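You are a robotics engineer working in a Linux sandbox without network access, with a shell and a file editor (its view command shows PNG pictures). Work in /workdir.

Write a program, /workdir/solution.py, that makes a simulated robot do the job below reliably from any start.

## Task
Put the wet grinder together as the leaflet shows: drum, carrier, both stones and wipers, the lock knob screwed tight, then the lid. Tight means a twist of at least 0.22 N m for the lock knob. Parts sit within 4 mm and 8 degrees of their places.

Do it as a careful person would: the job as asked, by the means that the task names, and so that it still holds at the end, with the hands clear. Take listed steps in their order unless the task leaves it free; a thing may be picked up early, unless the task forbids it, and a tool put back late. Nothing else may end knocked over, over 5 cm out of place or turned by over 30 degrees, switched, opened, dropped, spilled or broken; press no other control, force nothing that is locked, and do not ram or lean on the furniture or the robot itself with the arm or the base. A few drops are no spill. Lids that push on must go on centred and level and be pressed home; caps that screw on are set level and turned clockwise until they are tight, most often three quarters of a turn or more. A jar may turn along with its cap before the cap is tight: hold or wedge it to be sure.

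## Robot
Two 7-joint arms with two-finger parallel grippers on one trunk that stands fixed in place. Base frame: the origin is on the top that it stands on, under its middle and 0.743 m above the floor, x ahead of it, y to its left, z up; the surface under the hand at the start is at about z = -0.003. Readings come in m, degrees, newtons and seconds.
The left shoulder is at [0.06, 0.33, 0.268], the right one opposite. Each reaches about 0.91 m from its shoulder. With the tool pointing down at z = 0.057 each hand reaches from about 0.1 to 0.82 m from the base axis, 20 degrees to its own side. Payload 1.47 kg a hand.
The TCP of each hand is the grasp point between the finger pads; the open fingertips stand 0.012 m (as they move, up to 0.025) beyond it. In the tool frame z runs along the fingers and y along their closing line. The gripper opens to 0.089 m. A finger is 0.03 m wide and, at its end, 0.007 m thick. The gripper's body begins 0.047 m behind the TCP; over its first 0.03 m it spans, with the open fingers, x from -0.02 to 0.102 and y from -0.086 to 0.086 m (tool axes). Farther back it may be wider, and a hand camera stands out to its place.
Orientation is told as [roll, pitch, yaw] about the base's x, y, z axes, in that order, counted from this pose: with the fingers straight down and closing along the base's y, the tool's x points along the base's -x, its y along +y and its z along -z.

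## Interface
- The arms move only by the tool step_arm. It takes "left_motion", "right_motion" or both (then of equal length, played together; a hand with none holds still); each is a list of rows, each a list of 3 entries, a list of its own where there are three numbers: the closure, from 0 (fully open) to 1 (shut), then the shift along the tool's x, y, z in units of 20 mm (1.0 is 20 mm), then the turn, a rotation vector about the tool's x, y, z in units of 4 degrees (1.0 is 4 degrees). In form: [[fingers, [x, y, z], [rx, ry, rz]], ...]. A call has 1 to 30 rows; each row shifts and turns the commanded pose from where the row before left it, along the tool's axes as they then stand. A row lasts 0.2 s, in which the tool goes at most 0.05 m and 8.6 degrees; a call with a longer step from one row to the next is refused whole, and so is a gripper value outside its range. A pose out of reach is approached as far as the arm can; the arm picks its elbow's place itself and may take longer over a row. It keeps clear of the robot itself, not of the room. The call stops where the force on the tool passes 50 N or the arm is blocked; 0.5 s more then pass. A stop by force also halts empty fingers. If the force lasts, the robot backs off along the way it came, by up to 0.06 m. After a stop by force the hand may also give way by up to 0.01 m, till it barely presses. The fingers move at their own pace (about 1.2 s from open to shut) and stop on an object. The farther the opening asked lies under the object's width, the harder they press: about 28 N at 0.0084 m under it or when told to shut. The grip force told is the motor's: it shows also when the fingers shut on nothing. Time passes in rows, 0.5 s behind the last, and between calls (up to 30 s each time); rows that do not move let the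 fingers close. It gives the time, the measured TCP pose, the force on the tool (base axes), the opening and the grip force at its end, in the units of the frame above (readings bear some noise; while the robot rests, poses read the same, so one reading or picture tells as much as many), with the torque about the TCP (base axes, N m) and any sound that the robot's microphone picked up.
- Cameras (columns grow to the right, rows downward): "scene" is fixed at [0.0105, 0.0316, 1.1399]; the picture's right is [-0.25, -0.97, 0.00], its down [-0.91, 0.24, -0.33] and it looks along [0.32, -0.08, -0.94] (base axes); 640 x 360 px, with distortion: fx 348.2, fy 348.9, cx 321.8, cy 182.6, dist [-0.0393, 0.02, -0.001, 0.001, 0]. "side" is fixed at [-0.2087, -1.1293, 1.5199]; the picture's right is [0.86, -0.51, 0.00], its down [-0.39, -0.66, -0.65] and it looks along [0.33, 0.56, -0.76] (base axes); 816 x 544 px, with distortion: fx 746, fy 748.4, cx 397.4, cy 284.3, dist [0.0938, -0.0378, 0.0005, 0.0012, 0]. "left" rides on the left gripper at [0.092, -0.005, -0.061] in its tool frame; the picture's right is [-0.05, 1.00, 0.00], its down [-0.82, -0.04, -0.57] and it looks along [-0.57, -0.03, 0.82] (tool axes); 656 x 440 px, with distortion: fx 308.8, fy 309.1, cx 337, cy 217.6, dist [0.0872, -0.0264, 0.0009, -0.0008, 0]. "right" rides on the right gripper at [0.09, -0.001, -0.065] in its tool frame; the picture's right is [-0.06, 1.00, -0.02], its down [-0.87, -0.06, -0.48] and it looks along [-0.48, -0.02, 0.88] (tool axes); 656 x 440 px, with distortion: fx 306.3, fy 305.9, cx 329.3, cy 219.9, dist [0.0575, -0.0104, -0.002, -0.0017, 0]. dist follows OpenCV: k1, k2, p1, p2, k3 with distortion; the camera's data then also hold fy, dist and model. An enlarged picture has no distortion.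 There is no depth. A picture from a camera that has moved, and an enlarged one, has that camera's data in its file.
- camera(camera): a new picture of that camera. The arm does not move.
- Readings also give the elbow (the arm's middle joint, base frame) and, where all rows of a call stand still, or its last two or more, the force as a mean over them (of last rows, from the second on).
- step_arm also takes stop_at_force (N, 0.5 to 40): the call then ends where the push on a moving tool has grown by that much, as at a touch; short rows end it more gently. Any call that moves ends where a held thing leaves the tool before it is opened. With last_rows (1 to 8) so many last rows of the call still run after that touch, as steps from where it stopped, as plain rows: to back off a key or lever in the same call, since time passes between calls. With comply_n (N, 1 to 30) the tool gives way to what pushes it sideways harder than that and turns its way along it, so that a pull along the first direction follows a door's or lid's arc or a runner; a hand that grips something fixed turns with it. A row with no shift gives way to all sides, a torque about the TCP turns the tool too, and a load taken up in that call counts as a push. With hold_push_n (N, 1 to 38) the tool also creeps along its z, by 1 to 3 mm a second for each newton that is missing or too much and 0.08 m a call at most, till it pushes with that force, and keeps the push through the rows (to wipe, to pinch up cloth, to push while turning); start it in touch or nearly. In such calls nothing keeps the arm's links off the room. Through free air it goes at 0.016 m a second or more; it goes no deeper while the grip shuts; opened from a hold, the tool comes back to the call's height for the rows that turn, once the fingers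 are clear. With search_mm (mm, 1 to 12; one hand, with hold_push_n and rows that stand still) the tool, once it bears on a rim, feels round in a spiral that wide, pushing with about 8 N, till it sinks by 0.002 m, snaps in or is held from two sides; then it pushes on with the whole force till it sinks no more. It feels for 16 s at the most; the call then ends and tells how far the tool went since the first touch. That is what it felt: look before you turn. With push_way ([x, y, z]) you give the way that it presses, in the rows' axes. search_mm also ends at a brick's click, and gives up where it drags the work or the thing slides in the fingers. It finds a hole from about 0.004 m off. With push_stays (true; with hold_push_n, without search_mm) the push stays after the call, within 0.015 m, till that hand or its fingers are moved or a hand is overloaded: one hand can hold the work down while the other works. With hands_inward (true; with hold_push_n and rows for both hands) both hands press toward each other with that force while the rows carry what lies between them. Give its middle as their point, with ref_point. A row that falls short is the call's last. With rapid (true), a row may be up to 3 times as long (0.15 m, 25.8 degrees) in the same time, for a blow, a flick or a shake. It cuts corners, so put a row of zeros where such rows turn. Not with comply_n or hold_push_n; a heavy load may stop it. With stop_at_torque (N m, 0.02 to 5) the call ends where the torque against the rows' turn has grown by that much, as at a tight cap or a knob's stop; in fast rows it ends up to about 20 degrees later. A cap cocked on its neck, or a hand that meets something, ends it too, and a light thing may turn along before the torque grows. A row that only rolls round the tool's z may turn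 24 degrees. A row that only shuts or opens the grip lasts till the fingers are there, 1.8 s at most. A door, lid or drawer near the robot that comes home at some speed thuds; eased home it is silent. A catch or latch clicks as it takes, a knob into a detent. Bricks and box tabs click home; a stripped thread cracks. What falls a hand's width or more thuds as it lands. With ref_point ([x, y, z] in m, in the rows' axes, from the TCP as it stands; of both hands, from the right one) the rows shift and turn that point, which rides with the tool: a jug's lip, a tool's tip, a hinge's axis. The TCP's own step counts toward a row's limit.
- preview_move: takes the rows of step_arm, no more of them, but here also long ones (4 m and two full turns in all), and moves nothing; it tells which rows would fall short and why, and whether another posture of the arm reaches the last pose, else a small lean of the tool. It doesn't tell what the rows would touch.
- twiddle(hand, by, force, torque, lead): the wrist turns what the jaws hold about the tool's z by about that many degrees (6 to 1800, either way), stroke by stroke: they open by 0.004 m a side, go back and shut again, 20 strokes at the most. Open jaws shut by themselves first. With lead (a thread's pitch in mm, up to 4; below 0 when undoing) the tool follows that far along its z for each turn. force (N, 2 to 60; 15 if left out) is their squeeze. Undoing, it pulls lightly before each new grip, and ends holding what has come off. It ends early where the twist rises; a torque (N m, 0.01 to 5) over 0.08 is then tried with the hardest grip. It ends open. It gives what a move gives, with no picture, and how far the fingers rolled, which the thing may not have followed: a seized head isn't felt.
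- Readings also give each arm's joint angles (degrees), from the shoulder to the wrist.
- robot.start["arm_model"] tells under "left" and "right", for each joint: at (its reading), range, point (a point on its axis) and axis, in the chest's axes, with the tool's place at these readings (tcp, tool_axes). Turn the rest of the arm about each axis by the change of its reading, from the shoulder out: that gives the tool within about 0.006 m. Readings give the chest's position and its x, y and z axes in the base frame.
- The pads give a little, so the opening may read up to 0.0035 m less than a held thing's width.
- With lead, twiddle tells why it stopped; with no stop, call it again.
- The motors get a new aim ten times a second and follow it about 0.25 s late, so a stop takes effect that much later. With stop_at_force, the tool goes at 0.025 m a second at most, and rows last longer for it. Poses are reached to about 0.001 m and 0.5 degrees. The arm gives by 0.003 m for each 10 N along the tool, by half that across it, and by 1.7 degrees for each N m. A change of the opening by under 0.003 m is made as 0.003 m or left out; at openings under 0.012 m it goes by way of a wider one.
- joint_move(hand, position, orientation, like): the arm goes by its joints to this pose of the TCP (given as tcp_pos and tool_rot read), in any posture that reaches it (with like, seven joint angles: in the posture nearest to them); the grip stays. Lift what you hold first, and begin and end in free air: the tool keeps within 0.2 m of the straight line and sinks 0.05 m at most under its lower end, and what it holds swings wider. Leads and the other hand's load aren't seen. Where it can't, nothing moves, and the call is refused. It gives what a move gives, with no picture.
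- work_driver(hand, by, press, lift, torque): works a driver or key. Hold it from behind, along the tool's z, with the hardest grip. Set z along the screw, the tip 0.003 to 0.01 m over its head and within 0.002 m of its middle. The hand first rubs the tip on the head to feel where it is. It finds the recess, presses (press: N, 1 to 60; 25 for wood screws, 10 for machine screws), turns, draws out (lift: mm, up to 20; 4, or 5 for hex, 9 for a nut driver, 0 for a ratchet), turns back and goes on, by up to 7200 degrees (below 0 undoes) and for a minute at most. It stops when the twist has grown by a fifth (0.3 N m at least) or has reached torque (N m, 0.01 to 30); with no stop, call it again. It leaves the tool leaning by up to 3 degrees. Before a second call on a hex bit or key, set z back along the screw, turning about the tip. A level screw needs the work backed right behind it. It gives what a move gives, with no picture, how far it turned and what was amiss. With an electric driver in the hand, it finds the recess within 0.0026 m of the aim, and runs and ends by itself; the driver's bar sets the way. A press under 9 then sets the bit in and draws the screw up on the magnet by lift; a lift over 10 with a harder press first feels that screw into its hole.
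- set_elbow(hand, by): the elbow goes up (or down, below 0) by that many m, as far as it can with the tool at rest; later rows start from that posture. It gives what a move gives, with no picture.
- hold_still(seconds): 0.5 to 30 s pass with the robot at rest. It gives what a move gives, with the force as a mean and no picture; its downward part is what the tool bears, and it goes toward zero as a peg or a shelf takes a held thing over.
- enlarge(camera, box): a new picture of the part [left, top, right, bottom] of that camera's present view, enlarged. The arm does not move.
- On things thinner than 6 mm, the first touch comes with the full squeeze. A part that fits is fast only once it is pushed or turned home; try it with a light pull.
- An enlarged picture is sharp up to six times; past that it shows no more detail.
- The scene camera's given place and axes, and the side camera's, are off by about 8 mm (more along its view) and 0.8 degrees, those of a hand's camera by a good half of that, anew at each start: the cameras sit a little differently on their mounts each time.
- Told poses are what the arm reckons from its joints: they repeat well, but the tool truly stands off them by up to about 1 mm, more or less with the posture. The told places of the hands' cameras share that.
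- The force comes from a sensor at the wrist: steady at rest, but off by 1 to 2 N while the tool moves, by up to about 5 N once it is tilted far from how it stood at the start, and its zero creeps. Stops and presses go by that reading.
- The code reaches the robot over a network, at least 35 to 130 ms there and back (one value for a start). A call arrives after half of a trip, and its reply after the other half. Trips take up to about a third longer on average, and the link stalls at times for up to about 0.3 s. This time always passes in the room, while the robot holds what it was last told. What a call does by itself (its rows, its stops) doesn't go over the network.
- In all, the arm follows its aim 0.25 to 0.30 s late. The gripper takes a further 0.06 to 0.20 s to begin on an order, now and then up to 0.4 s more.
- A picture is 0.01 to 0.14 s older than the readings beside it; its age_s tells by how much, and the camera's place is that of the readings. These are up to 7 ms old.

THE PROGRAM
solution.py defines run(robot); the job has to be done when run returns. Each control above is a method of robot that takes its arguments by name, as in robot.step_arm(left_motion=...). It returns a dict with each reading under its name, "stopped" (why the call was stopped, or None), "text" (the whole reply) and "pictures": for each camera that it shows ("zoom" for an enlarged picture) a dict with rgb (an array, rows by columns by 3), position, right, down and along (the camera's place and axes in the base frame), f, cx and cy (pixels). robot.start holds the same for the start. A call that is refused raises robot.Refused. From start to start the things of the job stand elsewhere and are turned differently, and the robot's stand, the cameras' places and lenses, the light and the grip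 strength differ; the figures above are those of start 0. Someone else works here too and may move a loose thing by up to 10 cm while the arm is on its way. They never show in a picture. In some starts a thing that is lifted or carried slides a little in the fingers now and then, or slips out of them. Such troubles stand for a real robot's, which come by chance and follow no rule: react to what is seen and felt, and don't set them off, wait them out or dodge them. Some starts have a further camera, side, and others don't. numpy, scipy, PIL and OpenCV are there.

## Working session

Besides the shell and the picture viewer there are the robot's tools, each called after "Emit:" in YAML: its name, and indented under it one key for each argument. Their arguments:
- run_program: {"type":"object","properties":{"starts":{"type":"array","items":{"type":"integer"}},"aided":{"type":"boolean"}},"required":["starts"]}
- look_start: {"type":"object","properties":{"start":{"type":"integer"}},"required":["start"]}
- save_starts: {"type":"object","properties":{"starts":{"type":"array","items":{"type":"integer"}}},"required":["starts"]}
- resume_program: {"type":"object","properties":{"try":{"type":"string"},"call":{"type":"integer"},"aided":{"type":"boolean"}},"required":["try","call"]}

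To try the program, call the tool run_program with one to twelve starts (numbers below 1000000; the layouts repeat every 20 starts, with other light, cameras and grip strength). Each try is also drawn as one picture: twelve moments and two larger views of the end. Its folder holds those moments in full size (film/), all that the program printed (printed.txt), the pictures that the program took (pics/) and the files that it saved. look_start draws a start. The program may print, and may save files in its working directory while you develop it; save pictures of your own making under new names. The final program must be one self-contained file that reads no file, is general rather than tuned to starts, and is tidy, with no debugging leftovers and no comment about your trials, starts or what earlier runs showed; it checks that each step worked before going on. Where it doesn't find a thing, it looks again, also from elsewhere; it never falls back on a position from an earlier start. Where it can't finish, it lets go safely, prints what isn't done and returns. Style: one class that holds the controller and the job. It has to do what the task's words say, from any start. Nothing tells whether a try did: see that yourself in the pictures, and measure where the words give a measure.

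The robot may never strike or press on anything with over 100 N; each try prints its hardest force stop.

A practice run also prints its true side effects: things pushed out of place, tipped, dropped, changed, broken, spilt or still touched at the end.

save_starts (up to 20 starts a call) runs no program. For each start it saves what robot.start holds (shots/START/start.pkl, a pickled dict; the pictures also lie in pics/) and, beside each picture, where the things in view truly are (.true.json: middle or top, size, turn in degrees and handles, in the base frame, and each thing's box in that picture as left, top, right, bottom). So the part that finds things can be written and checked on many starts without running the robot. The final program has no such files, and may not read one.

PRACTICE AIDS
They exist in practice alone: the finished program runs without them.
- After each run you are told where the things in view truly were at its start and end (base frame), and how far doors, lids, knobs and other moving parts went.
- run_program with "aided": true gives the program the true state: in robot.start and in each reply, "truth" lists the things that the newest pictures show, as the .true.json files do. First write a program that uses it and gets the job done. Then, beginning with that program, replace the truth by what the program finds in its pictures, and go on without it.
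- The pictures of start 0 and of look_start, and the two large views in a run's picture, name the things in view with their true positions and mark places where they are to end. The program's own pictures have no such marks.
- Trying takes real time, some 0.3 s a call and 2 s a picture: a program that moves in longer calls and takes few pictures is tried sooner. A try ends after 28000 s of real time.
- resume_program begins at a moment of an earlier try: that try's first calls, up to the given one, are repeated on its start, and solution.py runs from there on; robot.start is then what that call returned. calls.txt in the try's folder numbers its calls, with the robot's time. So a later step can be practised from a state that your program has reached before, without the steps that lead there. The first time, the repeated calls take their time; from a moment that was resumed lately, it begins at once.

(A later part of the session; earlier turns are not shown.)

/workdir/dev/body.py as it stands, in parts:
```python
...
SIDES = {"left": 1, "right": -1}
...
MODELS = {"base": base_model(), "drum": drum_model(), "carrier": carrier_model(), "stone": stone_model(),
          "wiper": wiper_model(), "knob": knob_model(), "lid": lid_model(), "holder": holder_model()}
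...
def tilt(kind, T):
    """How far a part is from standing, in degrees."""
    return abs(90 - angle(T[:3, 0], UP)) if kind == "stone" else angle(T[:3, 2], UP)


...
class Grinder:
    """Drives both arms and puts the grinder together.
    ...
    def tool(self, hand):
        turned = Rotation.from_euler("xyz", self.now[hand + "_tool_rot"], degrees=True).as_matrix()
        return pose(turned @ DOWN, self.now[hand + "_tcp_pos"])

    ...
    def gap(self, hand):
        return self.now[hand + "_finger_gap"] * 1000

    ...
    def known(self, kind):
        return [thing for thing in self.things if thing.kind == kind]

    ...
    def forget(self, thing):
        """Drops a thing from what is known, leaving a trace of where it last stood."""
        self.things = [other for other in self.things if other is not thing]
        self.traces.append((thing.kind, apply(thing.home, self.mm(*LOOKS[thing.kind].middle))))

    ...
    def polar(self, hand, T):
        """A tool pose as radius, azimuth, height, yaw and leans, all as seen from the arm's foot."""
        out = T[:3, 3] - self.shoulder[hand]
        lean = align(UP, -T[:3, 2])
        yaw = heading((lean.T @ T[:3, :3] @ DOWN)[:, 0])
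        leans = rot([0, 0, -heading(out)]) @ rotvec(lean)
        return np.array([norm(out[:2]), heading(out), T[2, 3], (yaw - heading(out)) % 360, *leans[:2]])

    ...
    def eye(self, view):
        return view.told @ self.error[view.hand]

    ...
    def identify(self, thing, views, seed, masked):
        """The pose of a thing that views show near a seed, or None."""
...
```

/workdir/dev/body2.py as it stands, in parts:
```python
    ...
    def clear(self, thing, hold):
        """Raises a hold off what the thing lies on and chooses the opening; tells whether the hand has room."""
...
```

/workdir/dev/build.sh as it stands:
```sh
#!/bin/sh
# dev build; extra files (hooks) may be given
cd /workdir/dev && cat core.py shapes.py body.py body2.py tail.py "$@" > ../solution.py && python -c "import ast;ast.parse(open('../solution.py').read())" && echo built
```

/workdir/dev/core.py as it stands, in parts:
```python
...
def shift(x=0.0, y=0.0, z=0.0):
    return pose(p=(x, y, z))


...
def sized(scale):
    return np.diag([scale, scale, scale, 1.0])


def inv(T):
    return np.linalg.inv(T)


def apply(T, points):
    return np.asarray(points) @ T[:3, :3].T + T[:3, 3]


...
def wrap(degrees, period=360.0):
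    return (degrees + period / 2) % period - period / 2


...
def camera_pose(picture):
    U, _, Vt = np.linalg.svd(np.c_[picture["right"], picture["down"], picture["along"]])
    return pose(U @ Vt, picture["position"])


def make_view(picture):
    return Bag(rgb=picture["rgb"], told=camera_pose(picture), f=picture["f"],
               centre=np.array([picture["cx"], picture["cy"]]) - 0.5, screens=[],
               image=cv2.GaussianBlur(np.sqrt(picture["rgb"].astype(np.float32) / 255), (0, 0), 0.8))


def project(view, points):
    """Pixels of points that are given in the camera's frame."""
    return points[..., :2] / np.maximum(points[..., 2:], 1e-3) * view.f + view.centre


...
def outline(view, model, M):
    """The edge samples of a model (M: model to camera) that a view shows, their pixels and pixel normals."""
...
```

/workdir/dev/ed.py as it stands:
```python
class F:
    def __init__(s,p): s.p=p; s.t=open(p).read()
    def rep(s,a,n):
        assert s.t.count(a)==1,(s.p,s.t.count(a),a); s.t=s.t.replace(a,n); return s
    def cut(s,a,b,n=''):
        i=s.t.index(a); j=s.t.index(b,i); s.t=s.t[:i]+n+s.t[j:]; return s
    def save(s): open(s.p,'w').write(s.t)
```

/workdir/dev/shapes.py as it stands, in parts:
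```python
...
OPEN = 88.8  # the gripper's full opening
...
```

View /workdir/dev/m.png

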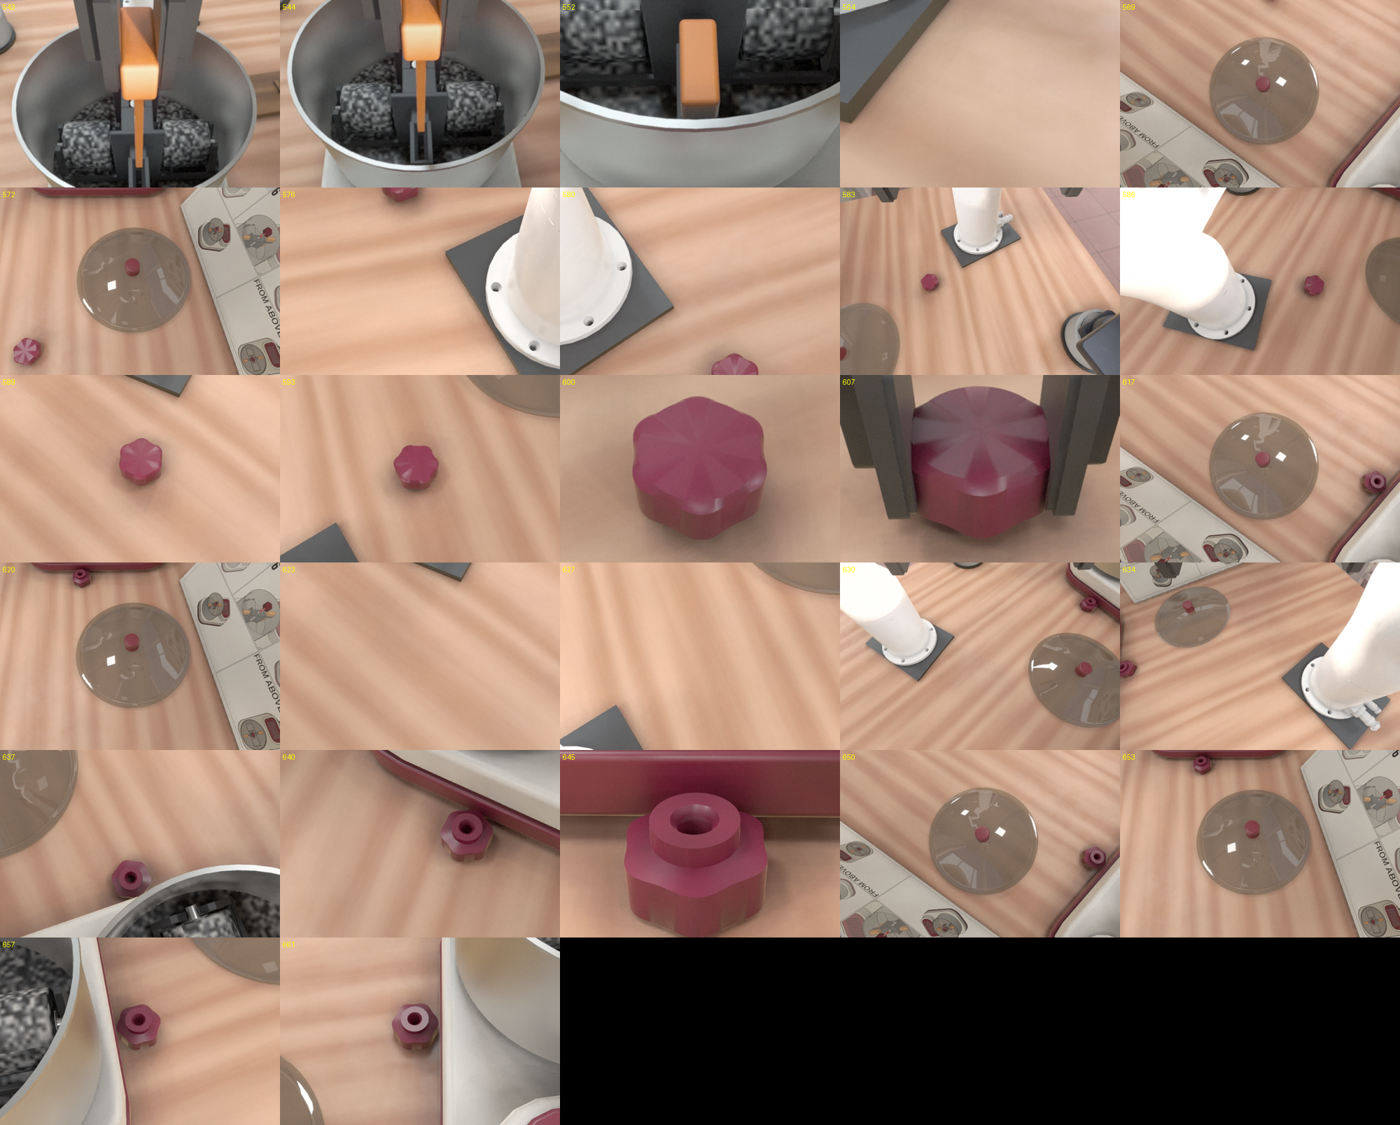

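```bash
cd /workdir/dev; ./build.sh; cat shapes.py; sed -n 606,616p ../runs/081_start817/calls.txt
```

```text
built


# ---------------------------------------------------------------- the parts and the robot

OPEN = 88.8  # the gripper's full opening


def base_model():
    flats = np.vstack([box(-x, x, -y, y, 153.5, 165.5) for x, y in ((3.95, 3.65), (5.35, 1.46))])
    panel = slab(68.16, 36.69, [32.7, 17.7, 17.7, 32.7], [(0, 106.6), (0, 108.65), (1.8, 110.45)]) + [0, 153.6, 0]
    return make_model(
        [lathe([(62.8, 64.3), (62.8, 71.3)], 32), lathe([(5.57, 71.3), (5.57, 153.5)], 16), flats,
         lathe([(3.68, 165.5), (3.68, 176.65), (2.33, 178)], 16), panel],
        bulk=[slab(99, 156, 50, [(0, 0), (0, 63)], 2) + [0, 57, 0],
              slab(80, 49, 25, [(0, 63), (0, 98), (8, 105)], 2) + [0, 153.6, 0]], step=1.5)


def drum_model():
    wall = lathe([(87, 0), (87, 106), (88, 0), (89, 106)], 24).reshape(4, 24, 3)
    return make_model(
        [lathe([(11.05, 10.6), (11.05, 78.2)], 24)],
        [lathe([(89.23, 106.3)], 64), lathe([(86.28, 106.3)], 64), lathe([(85.47, 10.6)], 64),
         lathe([(6.44, 78.2)], 24)],
        [lathe([(86, 0), (86, 10.5)], 24), *(wall[:, [k - 1, k]].reshape(-1, 3) for k in range(24))])


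def carrier_model():
    half = [box(-19.92, 19.92, 25.97, 29.43, 0, 79.53), box(-72.8, 72.8, 25.97, 29.43, 0, 7.5),
            box(-6.4, 6.4, 29.43, 42.1, 53, 66.4), box(-7.36, 7.36, 42.1, 74.42, 52.4, 67.06)]
    for x0, x1 in ((15.74, 20.28), (68.52, 73)):
        prong = extrude([(4.54, 0), (26.5, 0), (26.5, 13.7), (14.7, 35.5), (10.35, 35.5), (4.54, 26.4)], x0, x1)
        half += [prong, prong * [1, -1, 1], box(x0, x1, -4.54, 4.54, 0, 13.15)]
    hole = box(-6.04, 6.04, -4.19, 4.19, 79.53, 79.53)[[0, 2, 6, 4]]
    slot = box(-4.64, 4.64, 43.53, 73.19, 67.06, 67.06)[[0, 2, 6, 4]]
    return make_model([box(-11.97, 11.97, -25.97, 25.97, 67.5, 79.53), *paired(half)], [hole, *paired([slot])])


def stone_model():
    roller = lathe([(22.26, -20.88), (23.08, -20.06), (23.08, 20.06), (22.26, 20.88)], 32)
    axle = lathe([(3.61, -30.35), (3.61, 30.35)], 16)
    return make_model([roller[:, [2, 0, 1]], axle[:, [2, 0, 1]]], step=1.5)


def wiper_model():
    head = slab(6.44, 16.64, 1.62, [(1.62, -17.2), (0, -15.6), (0, -1.62), (1.62, 0)], 2)
    return make_model([head, box(-1.81, 1.81, -12, 12, -83, -16)], step=1.5)


def knob_model():
    lobes = np.radians(np.arange(6) * 60)[:, None]
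    rim = (11.74 * np.exp(1j * lobes) + 5.8 * np.exp(1j * (lobes + np.radians([-30, -15, 0, 15, 30])))).ravel()
    body = [np.c_[rim.real, rim.imag, np.full(len(rim), z)] for z in (6.86, 20.05)]
    return make_model([np.vstack([*body, lathe([(14.55, 21.93)], 24)])], bulk=[lathe([(9, 0), (9, 6.8)], 8)], step=1.0)


def lid_model():
    """The clear rim counts for little, since the drum's lip shows through it."""
    model = make_model([lathe([(90.64, 8.5), (90.64, 9)], 64), lathe([(11.04, 26.2), (8.34, 30.1)], 24),
                        lathe([(8.34, 30.1), (11.35, 43.3), (10.73, 44.7)], 24)],
                       bulk=[lathe([(82, 0), (82, 8.4)], 24)], step=1.5)
    model.weight[norm(model.points[:, :2]) > 0.05] *= 0.15
    return model


def holder_model():
    return make_model([box(-124.8, 124.8, -38.7, 38.7, 0, 10)],
                      bulk=[box(x - 8, x + 8, -20, 20, 10, 37) for x in (-55, -103.6)], step=4.0)


def fingertip(gap):
    """How far the fingertips stand beyond the TCP at an opening, both in mm."""
    return np.sqrt(55 ** 2 - (gap / 2 - 9) ** 2) - 29.7


@cache
def hand_model(gap):
    """The gripper with its camera in the tool's frame, at an opening in mm."""
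    y, tip = gap / 2, fingertip(gap)

    def plate(half, y0, y1, end, corner):
        return slab(half, 20, corner, [(0, y + y0), (0, y + y1)], 3)[:, [0, 2, 1]] + [0, 0, tip + end - 20]

    def link(outline_yz):
        swing = rot([-np.degrees(np.arcsin((y - 9) / 55)), 0, 0])
        return extrude(outline_yz, -1, 1) @ swing.T

    side = [plate(14.64, 0, 1.95, -1.28, 2.7), plate(15.9, 1.95, 6.9, 0, 3.8), plate(7.7, 6.9, 14, -10.3, 2)]
    links = [box(-16, 16, y - 0.1, y + 7, tip - 42, tip - 34),
             extrude(np.add([(7, -30), (14, -30), (33, -58), (27, -68), (4, -50)], [y, tip]), -8, 8),
             link([(-6, -5), (20, 5), (29, 44), (22, 55), (-6, 60)]) * [7, 1, 1] + [0, 35, -90.9],
             link([(-6, -5), (6, -5), (6, 61), (-6, 61)]) * [16, 1, 1] + [0, 20, -75.9]]
    body = [np.vstack([box(-24, 24, -30, 30, -60, -47), box(-30, 30, -50, 50, -100, -80), lathe([(40, -150)], 8)]),
            box(-57, -30, -18, 18, -121, -83), box(76, 113, -24, 24, -102, -60), box(30, 100, -16, 16, -150, -100),
            lathe([(48, -150), (85, -210), (85, -300)], 8)]
    return make_model(paired(side), bulk=[*paired(links), *body], step=1.0)


def stand_model():
    """The camera pole and the feet of the arms, in the base frame."""
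    foot = [lathe([(66, 0), (66, 20), (58, 200)], 12), box(-75, 75, -75, 75, 0, 6)]
    return make_model([], bulk=[lathe([(55, 0), (55, 90)], 12), box(-120, 66, -30, 30, 80, 120),
                                box(-150, 24, -24, 24, 120, 600),
                                *(solid + [60, y, 0] for solid in foot for y in (-330, 330))])
606 1365.6 s step_arm
607 1365.6 s enlarge
608 1368.3 s step_arm
609 1368.4 s preview_move
610 1372.4 s step_arm
611 1374.6 s step_arm
612 1375.8 s step_arm
613 1382.5 s step_arm
614 1386.1 s step_arm
615 1386.1 s preview_move
616 1390.9 s step_arm
```

Emit:
run_program:
  starts: [817]
  aided: true

```text
start 817: the program ran to its end; ended at 1442 s after 608 calls; force stops 0; side effects: none; picture: runs/082_start817/film.png
truly, at the start (base frame, m): wet grinder base middle [0.466, 0.095, 0.092], turned -114.0 degrees; grinder drum middle [0.566, 0.344, 0.052], turned -109.0 degrees; roller carrier middle [0.191, -0.121, 0.038], turned -101.0 degrees; roller stone middle [0.361, 0.431, 0.031], turned 165.0 degrees; roller stone middle [0.338, 0.344, 0.031], turned 165.0 degrees; batter wiper middle [0.394, 0.554, 0.052], turned 75.0 degrees; batter wiper middle [0.385, 0.519, 0.052], turned 69.0 degrees; grinder lid middle [0.419, -0.206, 0.019], turned -108.0 degrees; lock knob middle [0.129, -0.231, 0.006], turned -97.0 degrees; roller holder middle [0.364, 0.443, 0.014], turned -105.0 degrees; wet grinder leaflet middle [0.617, -0.321, 0.123], turned -103.0 degrees
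truly, at the end (base frame, m): wet grinder base middle [0.466, 0.095, 0.092], turned -114.0 degrees; grinder drum middle [0.408, 0.12, 0.132], turned -111.0 degrees; roller carrier middle [0.409, 0.121, 0.133], turned 65.0 degrees; roller stone middle [0.429, 0.165, 0.111], turned -115.0 degrees; roller stone middle [0.389, 0.078, 0.111], turned 65.0 degrees; batter wiper middle [0.467, 0.094, 0.136], turned 65.0 degrees; batter wiper middle [0.351, 0.148, 0.136], turned 65.0 degrees; grinder lid middle [0.41, 0.119, 0.21], turned -75.0 degrees; lock knob middle [0.409, 0.121, 0.19], turned 162.0 degrees; roller holder middle [0.364, 0.443, 0.014], turned -105.0 degrees
Trying again: the drum slipped out of the fingers
Trying again: the drum slipped out of the fingers
Trying again: the fingers missed the carrier
The grinder is assembled.
```

```bash
cd /workdir/dev; grep "== install" ../runs/082_start817/log.txt; N=$(grep "== install knob" ../runs/082_start817/log.txt | head -1 | sed 's/^\[\([0-9]*\)\].*/\1/'); echo $N; cat > hook_lost.py <<'EOF'

PATIENCE=3
def setup(g):
    g.asked={h:g.tool(h) for h in SIDES}; g.closure={h:max(0,1-g.gap(h)/OPEN) for h in SIDES}
    k=g.known('knob')[0]; k.home=shift(0.384,-0.011,g.table); g.forget(k)
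EOF
python resume.py 082_start817 $N hook_lost.py
```

```text
[118] == install drum try 1 cpu 20
[204] == install drum try 2 cpu 26
[287] == install drum try 3 cpu 31
[323] == install carrier try 4 cpu 33
[388] == install carrier try 1 cpu 37
[418] == install stone try 1 cpu 39
[444] == install stone try 1 cpu 42
[471] == install wiper try 1 cpu 45
[494] == install wiper try 1 cpu 46
[519] == install knob try 1 cpu 47
[552] == install knob try 2 cpu 57
[583] == install lid try 1 cpu 59
519
built
```

Emit:
resume_program:
  try: "081_start817"
  call: 634
  aided: true

```text
start 817: the program ran to its end; ended at 1753 s after 121 calls; force stops 0; side effects: none; picture: runs/083_start817/film.png
truly, at the start (base frame, m): wet grinder base middle [0.466, 0.095, 0.092], turned -114.0 degrees; grinder drum middle [0.566, 0.344, 0.052], turned -109.0 degrees; roller carrier middle [0.191, -0.121, 0.038], turned -101.0 degrees; roller stone middle [0.361, 0.431, 0.031], turned 165.0 degrees; roller stone middle [0.338, 0.344, 0.031], turned 165.0 degrees; batter wiper middle [0.394, 0.554, 0.052], turned 75.0 degrees; batter wiper middle [0.385, 0.519, 0.052], turned 69.0 degrees; grinder lid middle [0.419, -0.206, 0.019], turned -108.0 degrees; lock knob middle [0.129, -0.231, 0.006], turned -97.0 degrees; roller holder middle [0.364, 0.443, 0.014], turned -105.0 degrees; wet grinder leaflet middle [0.617, -0.321, 0.123], turned -103.0 degrees
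truly, at the end (base frame, m): wet grinder base middle [0.466, 0.095, 0.092], turned -114.0 degrees; grinder drum middle [0.408, 0.12, 0.132], turned -110.0 degrees; roller carrier middle [0.407, 0.121, 0.134], turned -115.0 degrees; roller stone middle [0.426, 0.167, 0.111], turned 66.0 degrees; roller stone middle [0.384, 0.077, 0.111], turned 66.0 degrees; batter wiper middle [0.465, 0.095, 0.132], turned 65.0 degrees; batter wiper middle [0.349, 0.148, 0.14], turned 64.0 degrees; grinder lid middle [0.419, -0.206, 0.019], turned -108.0 degrees; lock knob middle [0.43, -0.414, 0.006], turned 163.0 degrees; roller holder middle [0.364, 0.443, 0.014], turned -105.0 degrees
Trying again: the knob could not be taken where it lay
Trying again: stopped in row 23 (left hand): the held thing left the tool; the commanded pose is now the measured one
Not fitted: knob, lid
```

```bash
cd /workdir/dev; cp final_v7.py ../solution.py; cut -c1-150 ../runs/083_start817/log.txt | head -90
```

```text
[532] guess knob False 6.3378 0.0 -0.0073 [385.89 -11.31 -13.8 ] 1.121
[532] guess knob False 6.1214 0.0 -0.0073 [385.91 -11.3  -13.8 ] 1.1561
[532] guess knob True 6.5324 0.0 -0.0072 [380.4   -4.63  -6.89] 40.9819
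[532] guess knob True 6.5288 0.0 -0.0076 [392.51 -21.01  15.11] 135.3309
[532] guess knob True 6.513 0.5207 -0.0054 [394.43 -11.26  17.06] 148.4902
[532] guess knob True 6.4978 0.0 -0.0068 [378.85 -11.29  -8.29] 31.3911
[532] guess knob True 6.4543 0.7936 -0.0029 [386.3  -12.72  16.35] 173.7904
[532] guess knob True 6.4502 0.0 -0.007 [392.64 -14.55  -7.92] 35.3719
[532] guess knob True 6.4497 0.7733 -0.0022 [385.17 -11.58  15.95] 177.9993
[532] guess knob True 6.4484 0.0 -0.0088 [374.71 -14.92  13.91] 134.8243
[532] v000 found knob share 0.79 [386.3  -12.72  16.35 173.79  69.21]
[532] == install knob try 1 cpu 4
[539] dragged [-0.5  -0.87  0.  ] [  0.45  44.56   0.04  75.44   3.99 -14.46] [0.2, -1.2, 4.4]
[540] MISHAP the knob could not be taken where it lay
[549] guess lid False 5.5242 0.9157 -0.0011 [ 420.63 -206.23   -7.3 ] 0.2592
[549] v001 found lid share 0.92 [ 420.63 -206.23   -7.3     0.26   -1.37]
[562] unwound [59.1, -8.9, -3.5, 113.2, -1.8, 75.9, -88.7]
[564] guess knob False 7.5287 0.0 -0.0072 [366.99 -44.98 -13.68] 1.2104
[564] guess knob False 7.374 0.0 -0.0072 [366.91 -45.   -13.68] 1.0522
[564] guess knob True 7.6372 0.0 -0.0066 [373.3  -49.79  -7.49] 35.5373
[564] guess knob True 7.6284 0.8172 -0.0019 [366.57 -45.53  16.11] 178.4974
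[564] guess knob True 7.6146 0.8377 -0.0019 [366.62 -45.42  16.06] 178.925
[564] guess knob True 7.6138 0.4888 -0.0059 [374.05 -38.19  16.47] 141.4241
[564] guess knob True 7.5981 0.0 -0.0072 [362.22 -39.64  -8.63] 33.5816
[564] guess knob True 7.5674 0.5818 -0.0051 [377.32 -44.7   17.61] 142.4022
[564] guess knob True 7.564 0.0 -0.0083 [375.37 -43.01  -8.69] 38.8001
[564] guess knob True 7.5639 0.0 -0.0078 [358.64 -49.01  -8.22] 39.7497
[564] v002 found knob share 0.84 [366.62 -45.42  16.06 178.92  69.44]
[564] == install knob try 1 cpu 8
[566] plan knob right rests 32.8779 33.2449 49.2449 [  0.41  42.25   0.02 207.55  24.6  -48.97]
[569] v003 measure knob share 0.98 [-0.53  1.31 -0.42 -0.24  0.23 -0.45]
[571] descended None [ 0.13  0.13 -0.64] [127.4, -81.9, -111.9, 163.1, 18.1, -43.7, -108.9]
[573] grip 32.8 33.2449 20.9 [-0.2, -0.9, -1.5]
[574] v004 hold knob share 1.00 [-0.25  0.43  0.43 -0.32 -0.1  -2.4 ]
[575] lifted 32.8 [0.1, -0.6, -1.7] None
[576] set down knob 22.184 90.0001 [  0.2   56.69   0.02 181.41  -0.88  35.99]
[588] guess knob False 6.0563 0.3548 -0.0027 [ 169.02 -186.28   -9.07] 1.648
[588] guess knob False 6.0488 0.3161 -0.0003 [ 169.42 -185.45   -6.82] 0.5521
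[588] guess knob True 7.0306 0.8098 -0.0032 [ 176.36 -171.76    7.81] 89.2144
[588] guess knob True 6.9845 0.7121 -0.0041 [ 176.56 -171.76    8.26] 89.2517
[588] guess knob True 6.642 0.5455 -0.0041 [ 175.73 -173.02    1.69] 61.0928
[588] guess knob True 6.6251 0.6841 -0.0043 [ 162.36 -198.12    7.13] 85.2671
[588] guess knob True 6.6193 0.557 -0.004 [ 175.73 -173.03    1.62] 61.1235
[588] guess knob True 6.6143 0.0 -0.0063 [ 176.47 -173.58   -0.59] 59.3138
[588] guess knob True 6.601 0.6193 -0.004 [ 162.14 -197.87    6.72] 84.7687
[588] guess knob True 6.594 0.4999 -0.0046 [ 176.23 -173.31    0.49] 59.4626
[588] v005 found knob share 0.81 [ 176.36 -171.76    7.81   89.21  -27.22]
[588] == install knob try 2 cpu 34
[592] plan knob left rests 24.0975 38.7857 54.7857 [  0.53 -78.3    0.03 319.74   5.85   5.81]
[596] v006 measure knob share 0.97 [-0.12  0.07 -1.56  0.34  0.28  0.39]
[599] descended None [ 0.53 -0.19  0.79] [51.1, 37.1, 32.8, 106.0, -31.6, 53.1, 163.2]
[601] grip 37.6 38.7857 21.4 [0.2, 0.0, 0.7]
[602] v007 hold knob share 0.90 [-0.82 -0.01  0.21  0.04  1.7  -0.41]
[603] lifted 37.6 [0.3, 0.0, 0.1] None
[604] set down knob 11.2167 46.3814 [  0.45 -61.38   0.03 181.02  -0.64  35.99]
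[618] guess knob False 7.4707 0.4101 0.0027 [271.04 -51.7   -3.68] 1.4413
[618] guess knob False 7.4327 0.3513 0.0035 [270.86 -51.73  -2.82] 1.7323
[618] guess knob True 8.2353 0.9815 -0.0019 [277.37 -63.54   2.69] 58.669
[618] guess knob True 8.1159 0.9852 -0.0018 [277.37 -63.54   2.68] 58.6753
[618] guess knob True 7.9765 0.84 -0.0012 [265.61 -40.4   18.69] 120.434
[618] guess knob True 7.8566 0.6322 -0.0044 [280.15 -64.21   7.48] 84.7211
[618] guess knob True 7.8417 0.6241 -0.0043 [267.08 -43.54  17.29] 131.3802
[618] guess knob True 7.8086 0.5788 -0.0005 [263.   -39.48  12.98] 95.2916
[618] guess knob True 7.8072 0.6041 -0.0024 [269.73 -42.21  20.15] 133.609
[618] guess knob True 7.8 0.5565 -0.0036 [276.86 -63.26  -1.2 ] 48.6026
[618] v008 found knob share 0.99 [277.37 -63.54   2.68  58.68  26.72]
[618] == install knob try 3 cpu 43
[622] plan knob left rests 5.6423 33.2449 49.2449 [  0.43 -62.06   0.03 341.86  23.77  -8.67]
[626] v009 measure knob share 0.96 [-0.17 -0.16 -1.28 -0.13 -0.18 -0.19]
[628] descended None [ 0.24 -0.62 -0.71] [-35.8, -42.4, 113.6, 140.5, 32.7, 23.8, 153.4]
[630] grip 32.8 33.2449 20.2 [1.2, 0.5, 0.6]
[631] v010 hold knob share 0.99 [ 0.32 -0.06 -0.1  -0.07  0.63 -0.47]
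[632] lifted 32.8 [0.9, 0.8, -0.1] None
[633] set down knob -0.1255 0.9754 [  0.45 -73.22   0.02 168.31 -10.94 -52.88]
[634] SOUND thud
[634] STOP in row 23 (left hand): the held thing left the tool; the commanded pose is now the measured one
[634] MISHAP stopped in row 23 (left hand): the held thing left the tool; the commanded 
[638] real 223.7286 cpu 53.1445
```

```bash
cd /workdir/dev; awk '$1>=634 {c=($3=="preview_move")?"p":($4=="preview_move")?"p":($4=="enlarge")?"E":($4=="step_arm")?"s":"?"; if(c=="E") printf "E%s ",$1; else printf "%s",c}' ../runs/081_start817/calls.txt | fold -w 220; echo; cat dv.py | head -40; cat vis.py | head -30
```

```text
E634 psE637 psE640 ppssE645 psssE650 psE653 pssE657 pssE661 pssE665 pssE669 sspsssE676 sspssE682 sspsE687 psE690 pssE694 psE697 sspsE702 psE705 sspssE711 sspssE717 psE720 psE723 spsE727 psE730 psE733 sspsss??sE743 sspsE7
48 psE751 pssE755 psE758 psE761 spsE765 psE768 psE771 psE774 pssE778 psE781 sspssE787 sspsE792 psE795 psE798 sspssE804 sspsE809 psE812 pssE816 psE819 psE822 psE825 pssE829 pssE833 pssE837 pssE841 pssE845 psE848 sspssE854
 pssE858 psE861 psE864 sspsE869 psE872 sspssE878 sspssE884 psE887 pssE891 spsE895 psE898 pssE902 sspssE908 sspsE913 psE916 pssE920 psE923 psE926 spsE930 psE933 psE936 psE939 pssE943 psE946 psE949 psE952 pssE956 spssE961 
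pssE965 spsss??sE974 sspssE980 sspsE985 psE988 spsss??sE997 sspssE1003 psE1006 psE1009 spssE1014 sspsE1019 psssE1024 pssE1028 psE1031 pssE1035 psE1038 psE1041 sspsE1046 psE1049 sspsE1054 psE1057 pssE1061 psE1064 psE1067 
pssE1071 psE1074 pssE1078 sspsE1083 pssE1087 pssE1091 psE1094 pssE1098 psE1101 psE1104 spsE1108 psE1111 psE1114 psE1117 pssE1121 psE1124 sspssE1130 sspsE1135 pssE1139 spssE1144 sspssE1150 psE1153 psE1156 spssE1161 sspsE1
166 psE1169 spssE1174 sspsE1179 psE1182 psE1185 pssE1189 spsE1193 psE1196 sspsE1201 psE1204 psE1207 pssE1211 psss??sE1219 pssE1223 spsE1227 pssE1231 psE1234 sspsss??sE1244 sspsE1249 psE1252 pssE1256 psE1259 psE1262 spsE1
266 psE1269 psE1272 psE1275 pssE1279 sspssE1285 sspssE1291 psE1294 psE1297 spssE1302 sspssE1308 sspssE1314 pssE1318 psssE1323 pssE1327 spssE1332 pssE1336 psE1339 pssE1343 psE1346 psE1349 sspssE1355 pssE1359 sspsE1364 psE
1367 sspsE1372 psE1375 psE1378 psE1381 psE1384 sspsE1389 psE1392 psE1395 psE1398 psE1401 sspssE1407 sspssE1413 psE1416 psE1419 sspsE1424 pssE1428 spsE1432 pssE1436 spsE1440 spssE1445 sspsE1450 psE1453 spsE1457 psE1460 s
# dev helpers on top of core
import pickle,sys,glob,inspect
from core import *
import scipy.sparse as sp
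np.set_printoptions(suppress=True,linewidth=160,precision=2)
def pars(fn): return {k:float(p.default) for k,p in inspect.signature(fn).parameters.items()}
def loaddata(d,want=None):
    D=pickle.load(open(d+'/data.pkl','rb')); V=[]
    for e in D['views']:
        if want and not e['name'].startswith(want): continue
        p=dict(e['pic']);p['rgb']=cv2.imdecode(p['rgb'],1); v=make_view(p); v.hand=e['hand'];v.name=e['name'];v.gap=e['gap'];v.truth=e['truth'];v.pic=p
        v.mount=D['mount'][v.hand]; v.tool=v.told@inv(v.mount); V.append(v)
    return V,D
def draw(v,items):
    im=(255*(v.rgb/255.)**0.7).astype(np.uint8)[...,::-1].copy()
    for m,M in items:
        k,uv,n=outline(v,m,M)
        for p in uv: cv2.circle(im,(int(p[0]*16),int(p[1]*16)),10,(0,255,0),-1,cv2.LINE_AA,4)
    return im
def tile(ims,cols,out='m.png',sc=1,flip=True):
    ims=[cv2.resize(i[::-1,::-1] if flip else i,None,fx=sc,fy=sc,interpolation=cv2.INTER_AREA) for i in ims]
    h=max(i.shape[0] for i in ims);w=max(i.shape[1] for i in ims)
    W=np.zeros(((len(ims)+cols-1)//cols*h,cols*w,3),np.uint8)
    for k,i in enumerate(ims): W[(k//cols)*h:(k//cols)*h+i.shape[0],(k%cols)*w:(k%cols)*w+i.shape[1]]=i
    cv2.imwrite(out,W)
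def var(sig): return Bag(x=np.zeros(len(sig)),sig=np.array(sig,float))
def shapevar(fn,fixed=(),step=2.0,**kw):
    p={**pars(fn),**kw}; v=var([1e-4 if k in fixed else 3 for k in p]); v.keys=list(p);v.p0=np.array(list(p.values()));v.fn=fn;v.step=step; v.sig0=v.sig.copy(); return v
def par(sv): return dict(zip(sv.keys,sv.p0+sv.x))
def jfit(sights,reaches,free=True):
    """sights: Bag(view,shape,vars,M(*xs))"""
    shapes={id(s.shape):s.shape for s in sights}; allv={id(v):v for s in sights for v in s.vars}; allv.update(shapes)
    N=0
    for v in allv.values(): v.at=N;N+=len(v.x)
    for reach in reaches:
        for sv in shapes.values():
            sv.m=make_model(*sv.fn(**par(sv)),step=sv.step); i,j,t=sv.m.ij; sv.dP=[]
            for key in sv.keys:
                q=par(sv);q[key]+=0.01; so,lo=sv.fn(**q); V=np.vstack([*so,*lo])/1000
                sv.dP.append((V[i]*(1-t)+V[j]*t-sv.m.points)/0.01)
import numpy as np, cv2
from types import SimpleNamespace as Bag
from scipy.spatial import ConvexHull
from scipy.spatial.transform import Rotation

def rot(v): return Rotation.from_rotvec(v).as_matrix()
def rz(deg): return rot([0,0,np.radians(deg)])
def pose(R=np.eye(3),p=(0,0,0)):
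    T=np.eye(4);T[:3,:3]=R;T[:3,3]=p;return T
def inv(T): return pose(T[:3,:3].T,-T[:3,:3].T@T[:3,3])
def apply(T,P): return np.asarray(P)@T[:3,:3].T+T[:3,3]
def twist(v): return pose(rot(v[3:]),v[:3])

def box(x0,x1,y0,y1,z0,z1):
    return np.array([[x,y,z] for x in (x0,x1) for y in (y0,y1) for z in (z0,z1)],float)
def lathe(profile,n=48):
    a=np.arange(n)*2*np.pi/n
    return np.vstack([np.c_[r*np.cos(a),r*np.sin(a),np.full(n,z)] for r,z in profile])
def prism_x(outline,x0,x1):
    return np.array([[x,y,z] for x in (x0,x1) for y,z in outline],float)

def make_model(solids,loops=(),step=2.0,crease=35):
    """solids: convex vertex sets (mm); loops: closed lines lying on an upward face."""
    V=np.vstack(list(solids)+list(loops)); planes=[];E=[];off=0
    for k,S in enumerate(solids):
        h=ConvexHull(S); eq=h.equations
        planes.append(np.unique(np.round(eq,5),axis=0))
        for f,(tri,nb) in enumerate(zip(h.simplices,h.neighbors)):
            for c in range(3):
                if nb[c]>f and eq[f,:3]@eq[nb[c],:3]<0.9999:
```

```bash
cd /workdir/dev; cat > kn.py <<'EOF'
import pickle,sys,types,json,glob,numpy as np,cv2
src=''.join(open(f).read() for f in ('core.py','shapes.py','body.py','body2.py'))
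exec(src); LOG=[]; note=lambda *a:LOG.append(a); show=lambda *a:None
np.set_printoptions(suppress=True,linewidth=200,precision=2)
def state(f):
    g=Grinder.__new__(Grinder); vars(g).update(pickle.load(open(f,'rb'))); return g
def views_of(run,g):
    R='/workdir/runs/'+run
    calls=[int(l.split()[0]) for l in open(R+'/calls.txt') if 'enlarge' in l]
    fs=sorted(glob.glob(R+'/pics/*_zoom.png'),key=lambda f:int(f.split('/')[-1].split('_')[0]))
    return dict(zip(calls[-len(fs):],fs))
def load(f,g,hand=None):
    d=json.load(open(f[:-3]+'json')); d['rgb']=cv2.imread(f)[...,::-1].copy(); v=make_view(d); v.meta=d
    v.hand=hand or next((h for h in SIDES if h in str({k:x for k,x in d.items() if isinstance(x,str)})),None)
    v.gap=88.8; v.tool=v.told@inv(g.mount[v.hand or 'left']); return v
def draw(g,v,model,T):
    im=(255*(v.rgb/255.)**0.7).astype(np.uint8)[...,::-1].copy()
    for p in outline(v,model,inv(g.eye(v))@T@sized(g.scale))[1]: cv2.circle(im,(int(p[0]*16),int(p[1]*16)),12,(0,255,0),-1,cv2.LINE_AA,4)
    return im[::-1,::-1].copy()
EOF
cat > k1.py <<'EOF'
from kn import *
g=state('../runs/082_start817/state0519.pkl'); F=views_of('081_start817',g)
v=load(F[645],g); print({k:x for k,x in v.meta.items() if k!='rgb'},v.hand)
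n=0
for f in sorted(glob.glob('../runs/*/d[0-9]*.pkl')):
    try: d=pickle.load(open(f,'rb'))
    except Exception: continue
    if d['thing'].kind=='knob' and len(d['views'])==2 and glob.glob(f.replace('/d','/v').replace('.pkl','_found*').replace('workvir','workdir')):
        print(f,round(tilt('knob',d['T'])),d['T'][:3,3]*1000)
EOF
python k1.py
```

```text
{'position': [0.3362, -0.1344, 0.1207], 'right': [-0.9343, 0.3539, 0.0424], 'down': [0.2741, 0.6375, 0.72], 'along': [0.2278, 0.6844, -0.6926], 'f': 1497.6, 'cx': 392.8, 'cy': 119.2, 'age_s': 0.071} NoneTraceback (most recent call last):
  File "/workdir/dev/k1.py", line 8, in <module>
    if d['thing'].kind=='knob' and len(d['views'])==2 and glob.glob(f.replace('/d','/v').replace('.pkl','_found*').replace('workvir','workdir')):
       ~^^^^^^^^^
KeyError: 'thing'
```

```bash
cd /workdir/dev; python - <<'EOF'
from ed import F
F('kn.py').rep("next((h for h in SIDES if h in str({k:x for k,x in d.items() if isinstance(x,str)})),None)","min(SIDES,key=lambda h:(lambda T:abs(T[2,1])*57+abs(wrap(g.polar(h,T)[3],30))/3)(v.told@inv(g.mount[h])))").save()
F('k1.py').rep("if d['thing'].kind","if 'thing' in d and d['thing'].kind").save()
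EOF
python k1.py | tail -n +2; cat > k2.py <<'EOF'
from kn import *
g=state('../runs/082_start817/state0519.pkl'); F=views_of('081_start817',g)
g.things=[t for t in g.things if t.kind!='knob']
K=np.array([0.385,-0.011,0.005]); near=[]
for c,f in F.items():
    if c<635: continue
    d=json.load(open(f[:-3]+'json')); q=apply(inv(camera_pose(d)),K); px=q[:2]/q[2]*d['f']+[d['cx'],d['cy']]
    if d['f']>700 and 0<px[0]<656 and 0<px[1]<440: near.append(c)
print(near)
ims=[cv2.putText(cv2.resize(cv2.imread(F[c])[::-1,::-1],(246,165)),str(c),(3,14),0,.5,(0,255,255)) for c in near[:30]]
ims+=[ims[0]*0]*(-len(ims)%6)
cv2.imwrite('m.png',np.vstack([np.hstack(ims[k:k+6]) for k in range(0,len(ims),6)]))
EOF
python k2.py
```

```text
../runs/014_start112/d053.pkl 108 [ 345.02 -270.73  132.39]
../runs/017_start138/d049.pkl 90 [ 265.33 -164.12    9.08]
../runs/028_start9/d073.pkl 93 [ 135.22 -445.7     8.  ]
../runs/028_start9/d076.pkl 58 [ 231.86 -244.94    1.15]
../runs/028_start9/d081.pkl 91 [288.29 633.79   6.83]
../runs/030_start207/d058.pkl 87 [ 482.05 -782.08    6.72]
../runs/030_start207/d061.pkl 90 [ 456.2  -765.41    7.9 ]
../runs/036_start214/d056.pkl 141 [ 383.92 -265.13   15.67]
../runs/036_start214/d059.pkl 90 [470.99 357.36   6.36]
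../runs/036_start217/d049.pkl 132 [600.25  86.92 116.31]
../runs/038_start305/d049.pkl 179 [ 411.86 -442.01   17.87]
../runs/038_start305/d053.pkl 173 [ 443.52 -437.5    17.97]
../runs/038_start305/d056.pkl 89 [ 337.43 -233.06   10.72]
../runs/038_start309/d041.pkl 90 [  93.07 -563.11    7.63]
../runs/044_start417/d041.pkl 58 [ -16.59 -143.13    4.3 ]
../runs/070_start411/d040.pkl 90 [414.77 337.93  26.11]
../runs/070_start411/d043.pkl 165 [389.35 290.97  42.07]
../runs/070_start411/d046.pkl 90 [397.34 331.47  27.45]
../runs/070_start411/d049.pkl 90 [397.27 331.25  27.01]
../runs/070_start411/d052.pkl 90 [397.49 331.9   27.09]
../runs/070_start411/d055.pkl 90 [397.71 333.06  27.09]
../runs/070_start411/d058.pkl 90 [395.82 335.76  26.35]
../runs/070_start411/d060.pkl 90 [395.89 335.9   26.35]
../runs/070_start411/d064.pkl 89 [396.73 337.5   27.06]
../runs/070_start411/d067.pkl 90 [396.74 338.79  27.39]
../runs/070_start411/d070.pkl 90 [396.9  339.05  27.44]
../runs/083_start817/d000.pkl 174 [386.3  -12.72  16.35]
../runs/083_start817/d002.pkl 179 [366.62 -45.42  16.06]
../runs/083_start817/d005.pkl 89 [ 176.36 -171.76    7.81]
../runs/083_start817/d008.pkl 59 [277.37 -63.54   2.68]
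[637, 640, 645, 657, 661, 676, 682, 687, 690, 711, 717, 720, 723, 727, 730, 733, 743, 748, 774, 778, 781, 787, 804, 845, 848, 854, 858, 878, 884, 887, 891, 895, 898, 902, 908, 913, 939, 943, 946, 949, 980, 1031, 1035, 1038, 1041, 1061, 1064, 1067, 1071, 1074, 1078, 1083, 1087, 1091, 1117, 1121, 1124, 1130, 1150, 1179, 1182, 1185, 1189, 1207, 1211, 1219, 1223, 1227, 1231, 1234, 1244, 1249, 1275, 1279, 1285, 1291, 1308, 1339, 1343, 1346, 1349, 1355, 1359, 1364, 1367, 1407, 1413, 1416, 1419, 1424, 1428, 1432, 1436, 1440, 1445, 1453, 1457, 1460]
```

View /workdir/dev/m.png

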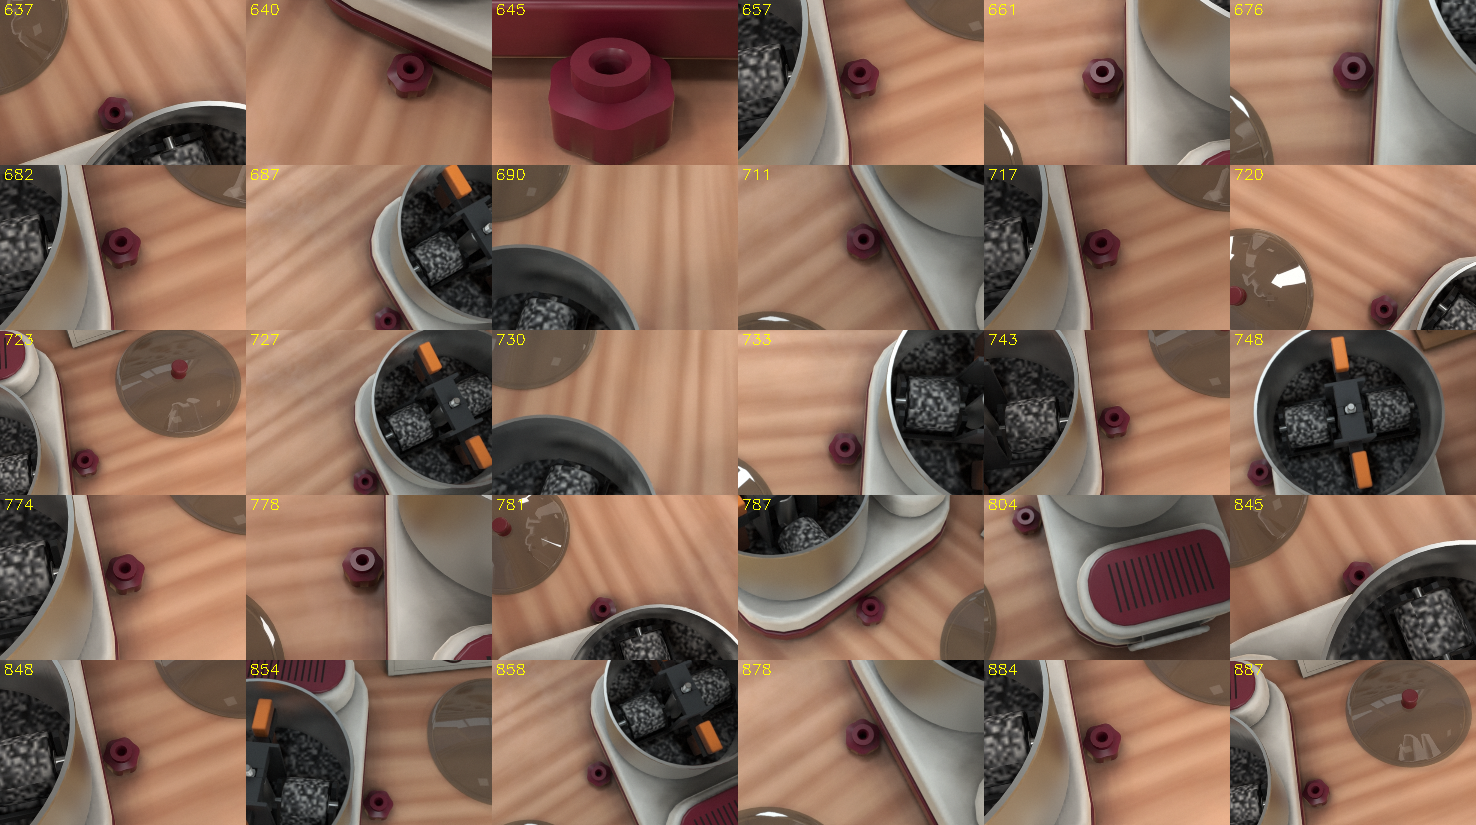

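```bash
cd /workdir/dev; nproc; cat >> kn.py <<'EOF'
def cases817():
    g=state('../runs/082_start817/state0519.pkl'); F=views_of('081_start817',g)
    g.things=[t for t in g.things if t.kind!='knob']
    for a,b in ((637,640),(657,661),(676,682),(711,717),(774,778),(781,787),(845,848),(854,858),(878,884)):
        yield str(a),g,[load(F[a],g),load(F[b],g)],np.array([0.385,-0.011,0.005])
def casesd():
    for f in sorted(glob.glob('../runs/*/d[0-9]*.pkl')):
        if not glob.glob(f.replace('/d0','/v0').replace('/d1','/v1').replace('.pkl','_found_knob*')): continue
        d=pickle.load(open(f,'rb'))
        if 'thing' not in d or '070_start411/d05' in f or '070_start411/d06' in f: continue
        g=Grinder.__new__(Grinder); vars(g).update(d['state']); g.now=d['now']
        for v in d['views']: v.image=cv2.GaussianBlur(np.sqrt(v.rgb.astype(np.float32)/255),(0,0),0.8)
        yield f[8:-4],g,d['views'],apply(d['T'],[0,0,0.014])
def crop(g,v,model,T,seed,tag,n=150):
    c=apply(inv(g.eye(v)),seed); p=project(v,c); h=0.032*v.f/c[2]; k=n/2/h
    w=Bag(**vars(v)); w.rgb=cv2.warpAffine(v.rgb,np.array([[k,0,n/2-k*p[0]],[0,k,n/2-k*p[1]]]),(n,n),flags=cv2.INTER_CUBIC); w.f=v.f*k; w.centre=(v.centre-p)*k+n/2
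    return cv2.putText(draw(g,w,model,T),tag,(2,12),0,.4,(0,255,255))
def sheet(ims,n=8):
    ims=ims+[ims[0]*0]*(-len(ims)%n); cv2.imwrite('m.png',np.vstack([np.hstack(ims[k:k+n]) for k in range(0,len(ims),n)]))
EOF
cat > k3.py <<'EOF'
import kn
from kn import *
from multiprocessing import Pool
cv2.setNumThreads(1)
C=list(cases817())+(list(casesd()) if len(sys.argv)>1 else [])
def one(i):
    name,g,views,seed=C[i]; out=[]; kn.show=lambda g,views,thing,T,tag,share: out.append((T,tag,share)); LOG.clear()
    thing=Bag(kind='knob',pose=None,hand=None,seat=None); R=g.identify(thing,views,seed,('knob',))
    T,tag,share=out[0]; T=T if R is None else R
    return '%s %s %.2f tilt %.0f %s | %s'%(name,tag,share,tilt('knob',T),np.round(T[:3,3]*1000,1),' '.join('%.0f:%.2f/%.0f'%(l[7],l[4],l[5]*1000) for l in LOG)),[crop(g,v,MODELS['knob'],T,seed,name[-12:]) for v in views]
with Pool(4) as p: R=p.map(one,range(len(C)))
for r in R: print(r[0])
sheet([i for r in R for i in r[1]])
EOF
OMP_NUM_THREADS=1 python k3.py
```

```text
2
637 rejected 0.43 tilt 103 [396.3 -21.7  15.9] | 1:0.37/0 2:0.00/-5 120:0.31/-5 65:0.40/-2 133:0.38/1 103:0.43/-1 52:0.44/-3 51:0.41/1 137:0.41/-3 42:0.38/-3
657 rejected 0.59 tilt 31 [379.4  -9.4  -6.6] | 0:0.00/-7 0:0.00/-7 134:0.00/-8 34:0.00/-7 89:0.45/-5 146:0.55/-4 31:0.59/-5 146:0.55/-4 89:0.48/-5 41:0.00/-8
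676 rejected 0.52 tilt 30 [379.3 -10.2  -7.8] | 1:0.00/-7 1:0.00/-7 134:0.00/-8 36:0.00/-7 145:0.00/-7 30:0.52/-6 36:0.00/-7 4:0.00/-8 143:0.00/-7 35:0.00/-7
711 found 0.78 tilt 178 [385.2 -11.4  18.2] | 1:0.00/-7 1:0.00/-7 35:0.00/-7 145:0.00/-7 178:0.78/-2 8:0.00/-8 38:0.00/-8 134:0.00/-9 168:0.69/-3 30:0.55/-6
774 rejected 0.56 tilt 148 [395.  -12.4  18.9] | 0:0.00/-7 1:0.00/-7 145:0.00/-6 35:0.00/-7 88:0.50/-5 31:0.57/-5 148:0.53/-4 148:0.56/-4 40:0.00/-8 88:0.49/-6
781 rejected 0.48 tilt 1 [386.9 -10.4  -7.5] | 2:0.00/-7 1:0.48/-1 123:0.00/-9 58:0.44/-2 45:0.43/0 140:0.00/-9 145:0.00/-7 134:0.00/-10 130:0.00/-10 72:0.47/-4
845 rejected 0.54 tilt 33 [379.   -5.3  -4.2] | 1:0.00/-6 1:0.00/-6 68:0.42/-4 73:0.00/-10 37:0.00/-7 41:0.00/-7 129:0.00/-8 33:0.54/-3 143:0.00/-7 123:0.00/-10
854 rejected 0.45 tilt 167 [384.4 -11.3  18.1] | 2:0.00/-7 1:0.00/-7 141:0.00/-9 37:0.00/-8 46:0.00/-8 142:0.00/-6 167:0.45/-3 43:0.40/-4 145:0.00/-7 43:0.00/-6
878 found 0.65 tilt 167 [387.1 -14.2  20.6] | 1:0.00/-7 1:0.00/-7 35:0.00/-8 145:0.00/-7 142:0.00/-7 144:0.00/-7 45:0.00/-8 40:0.00/-8 141:0.00/-7 167:0.65/-3
```

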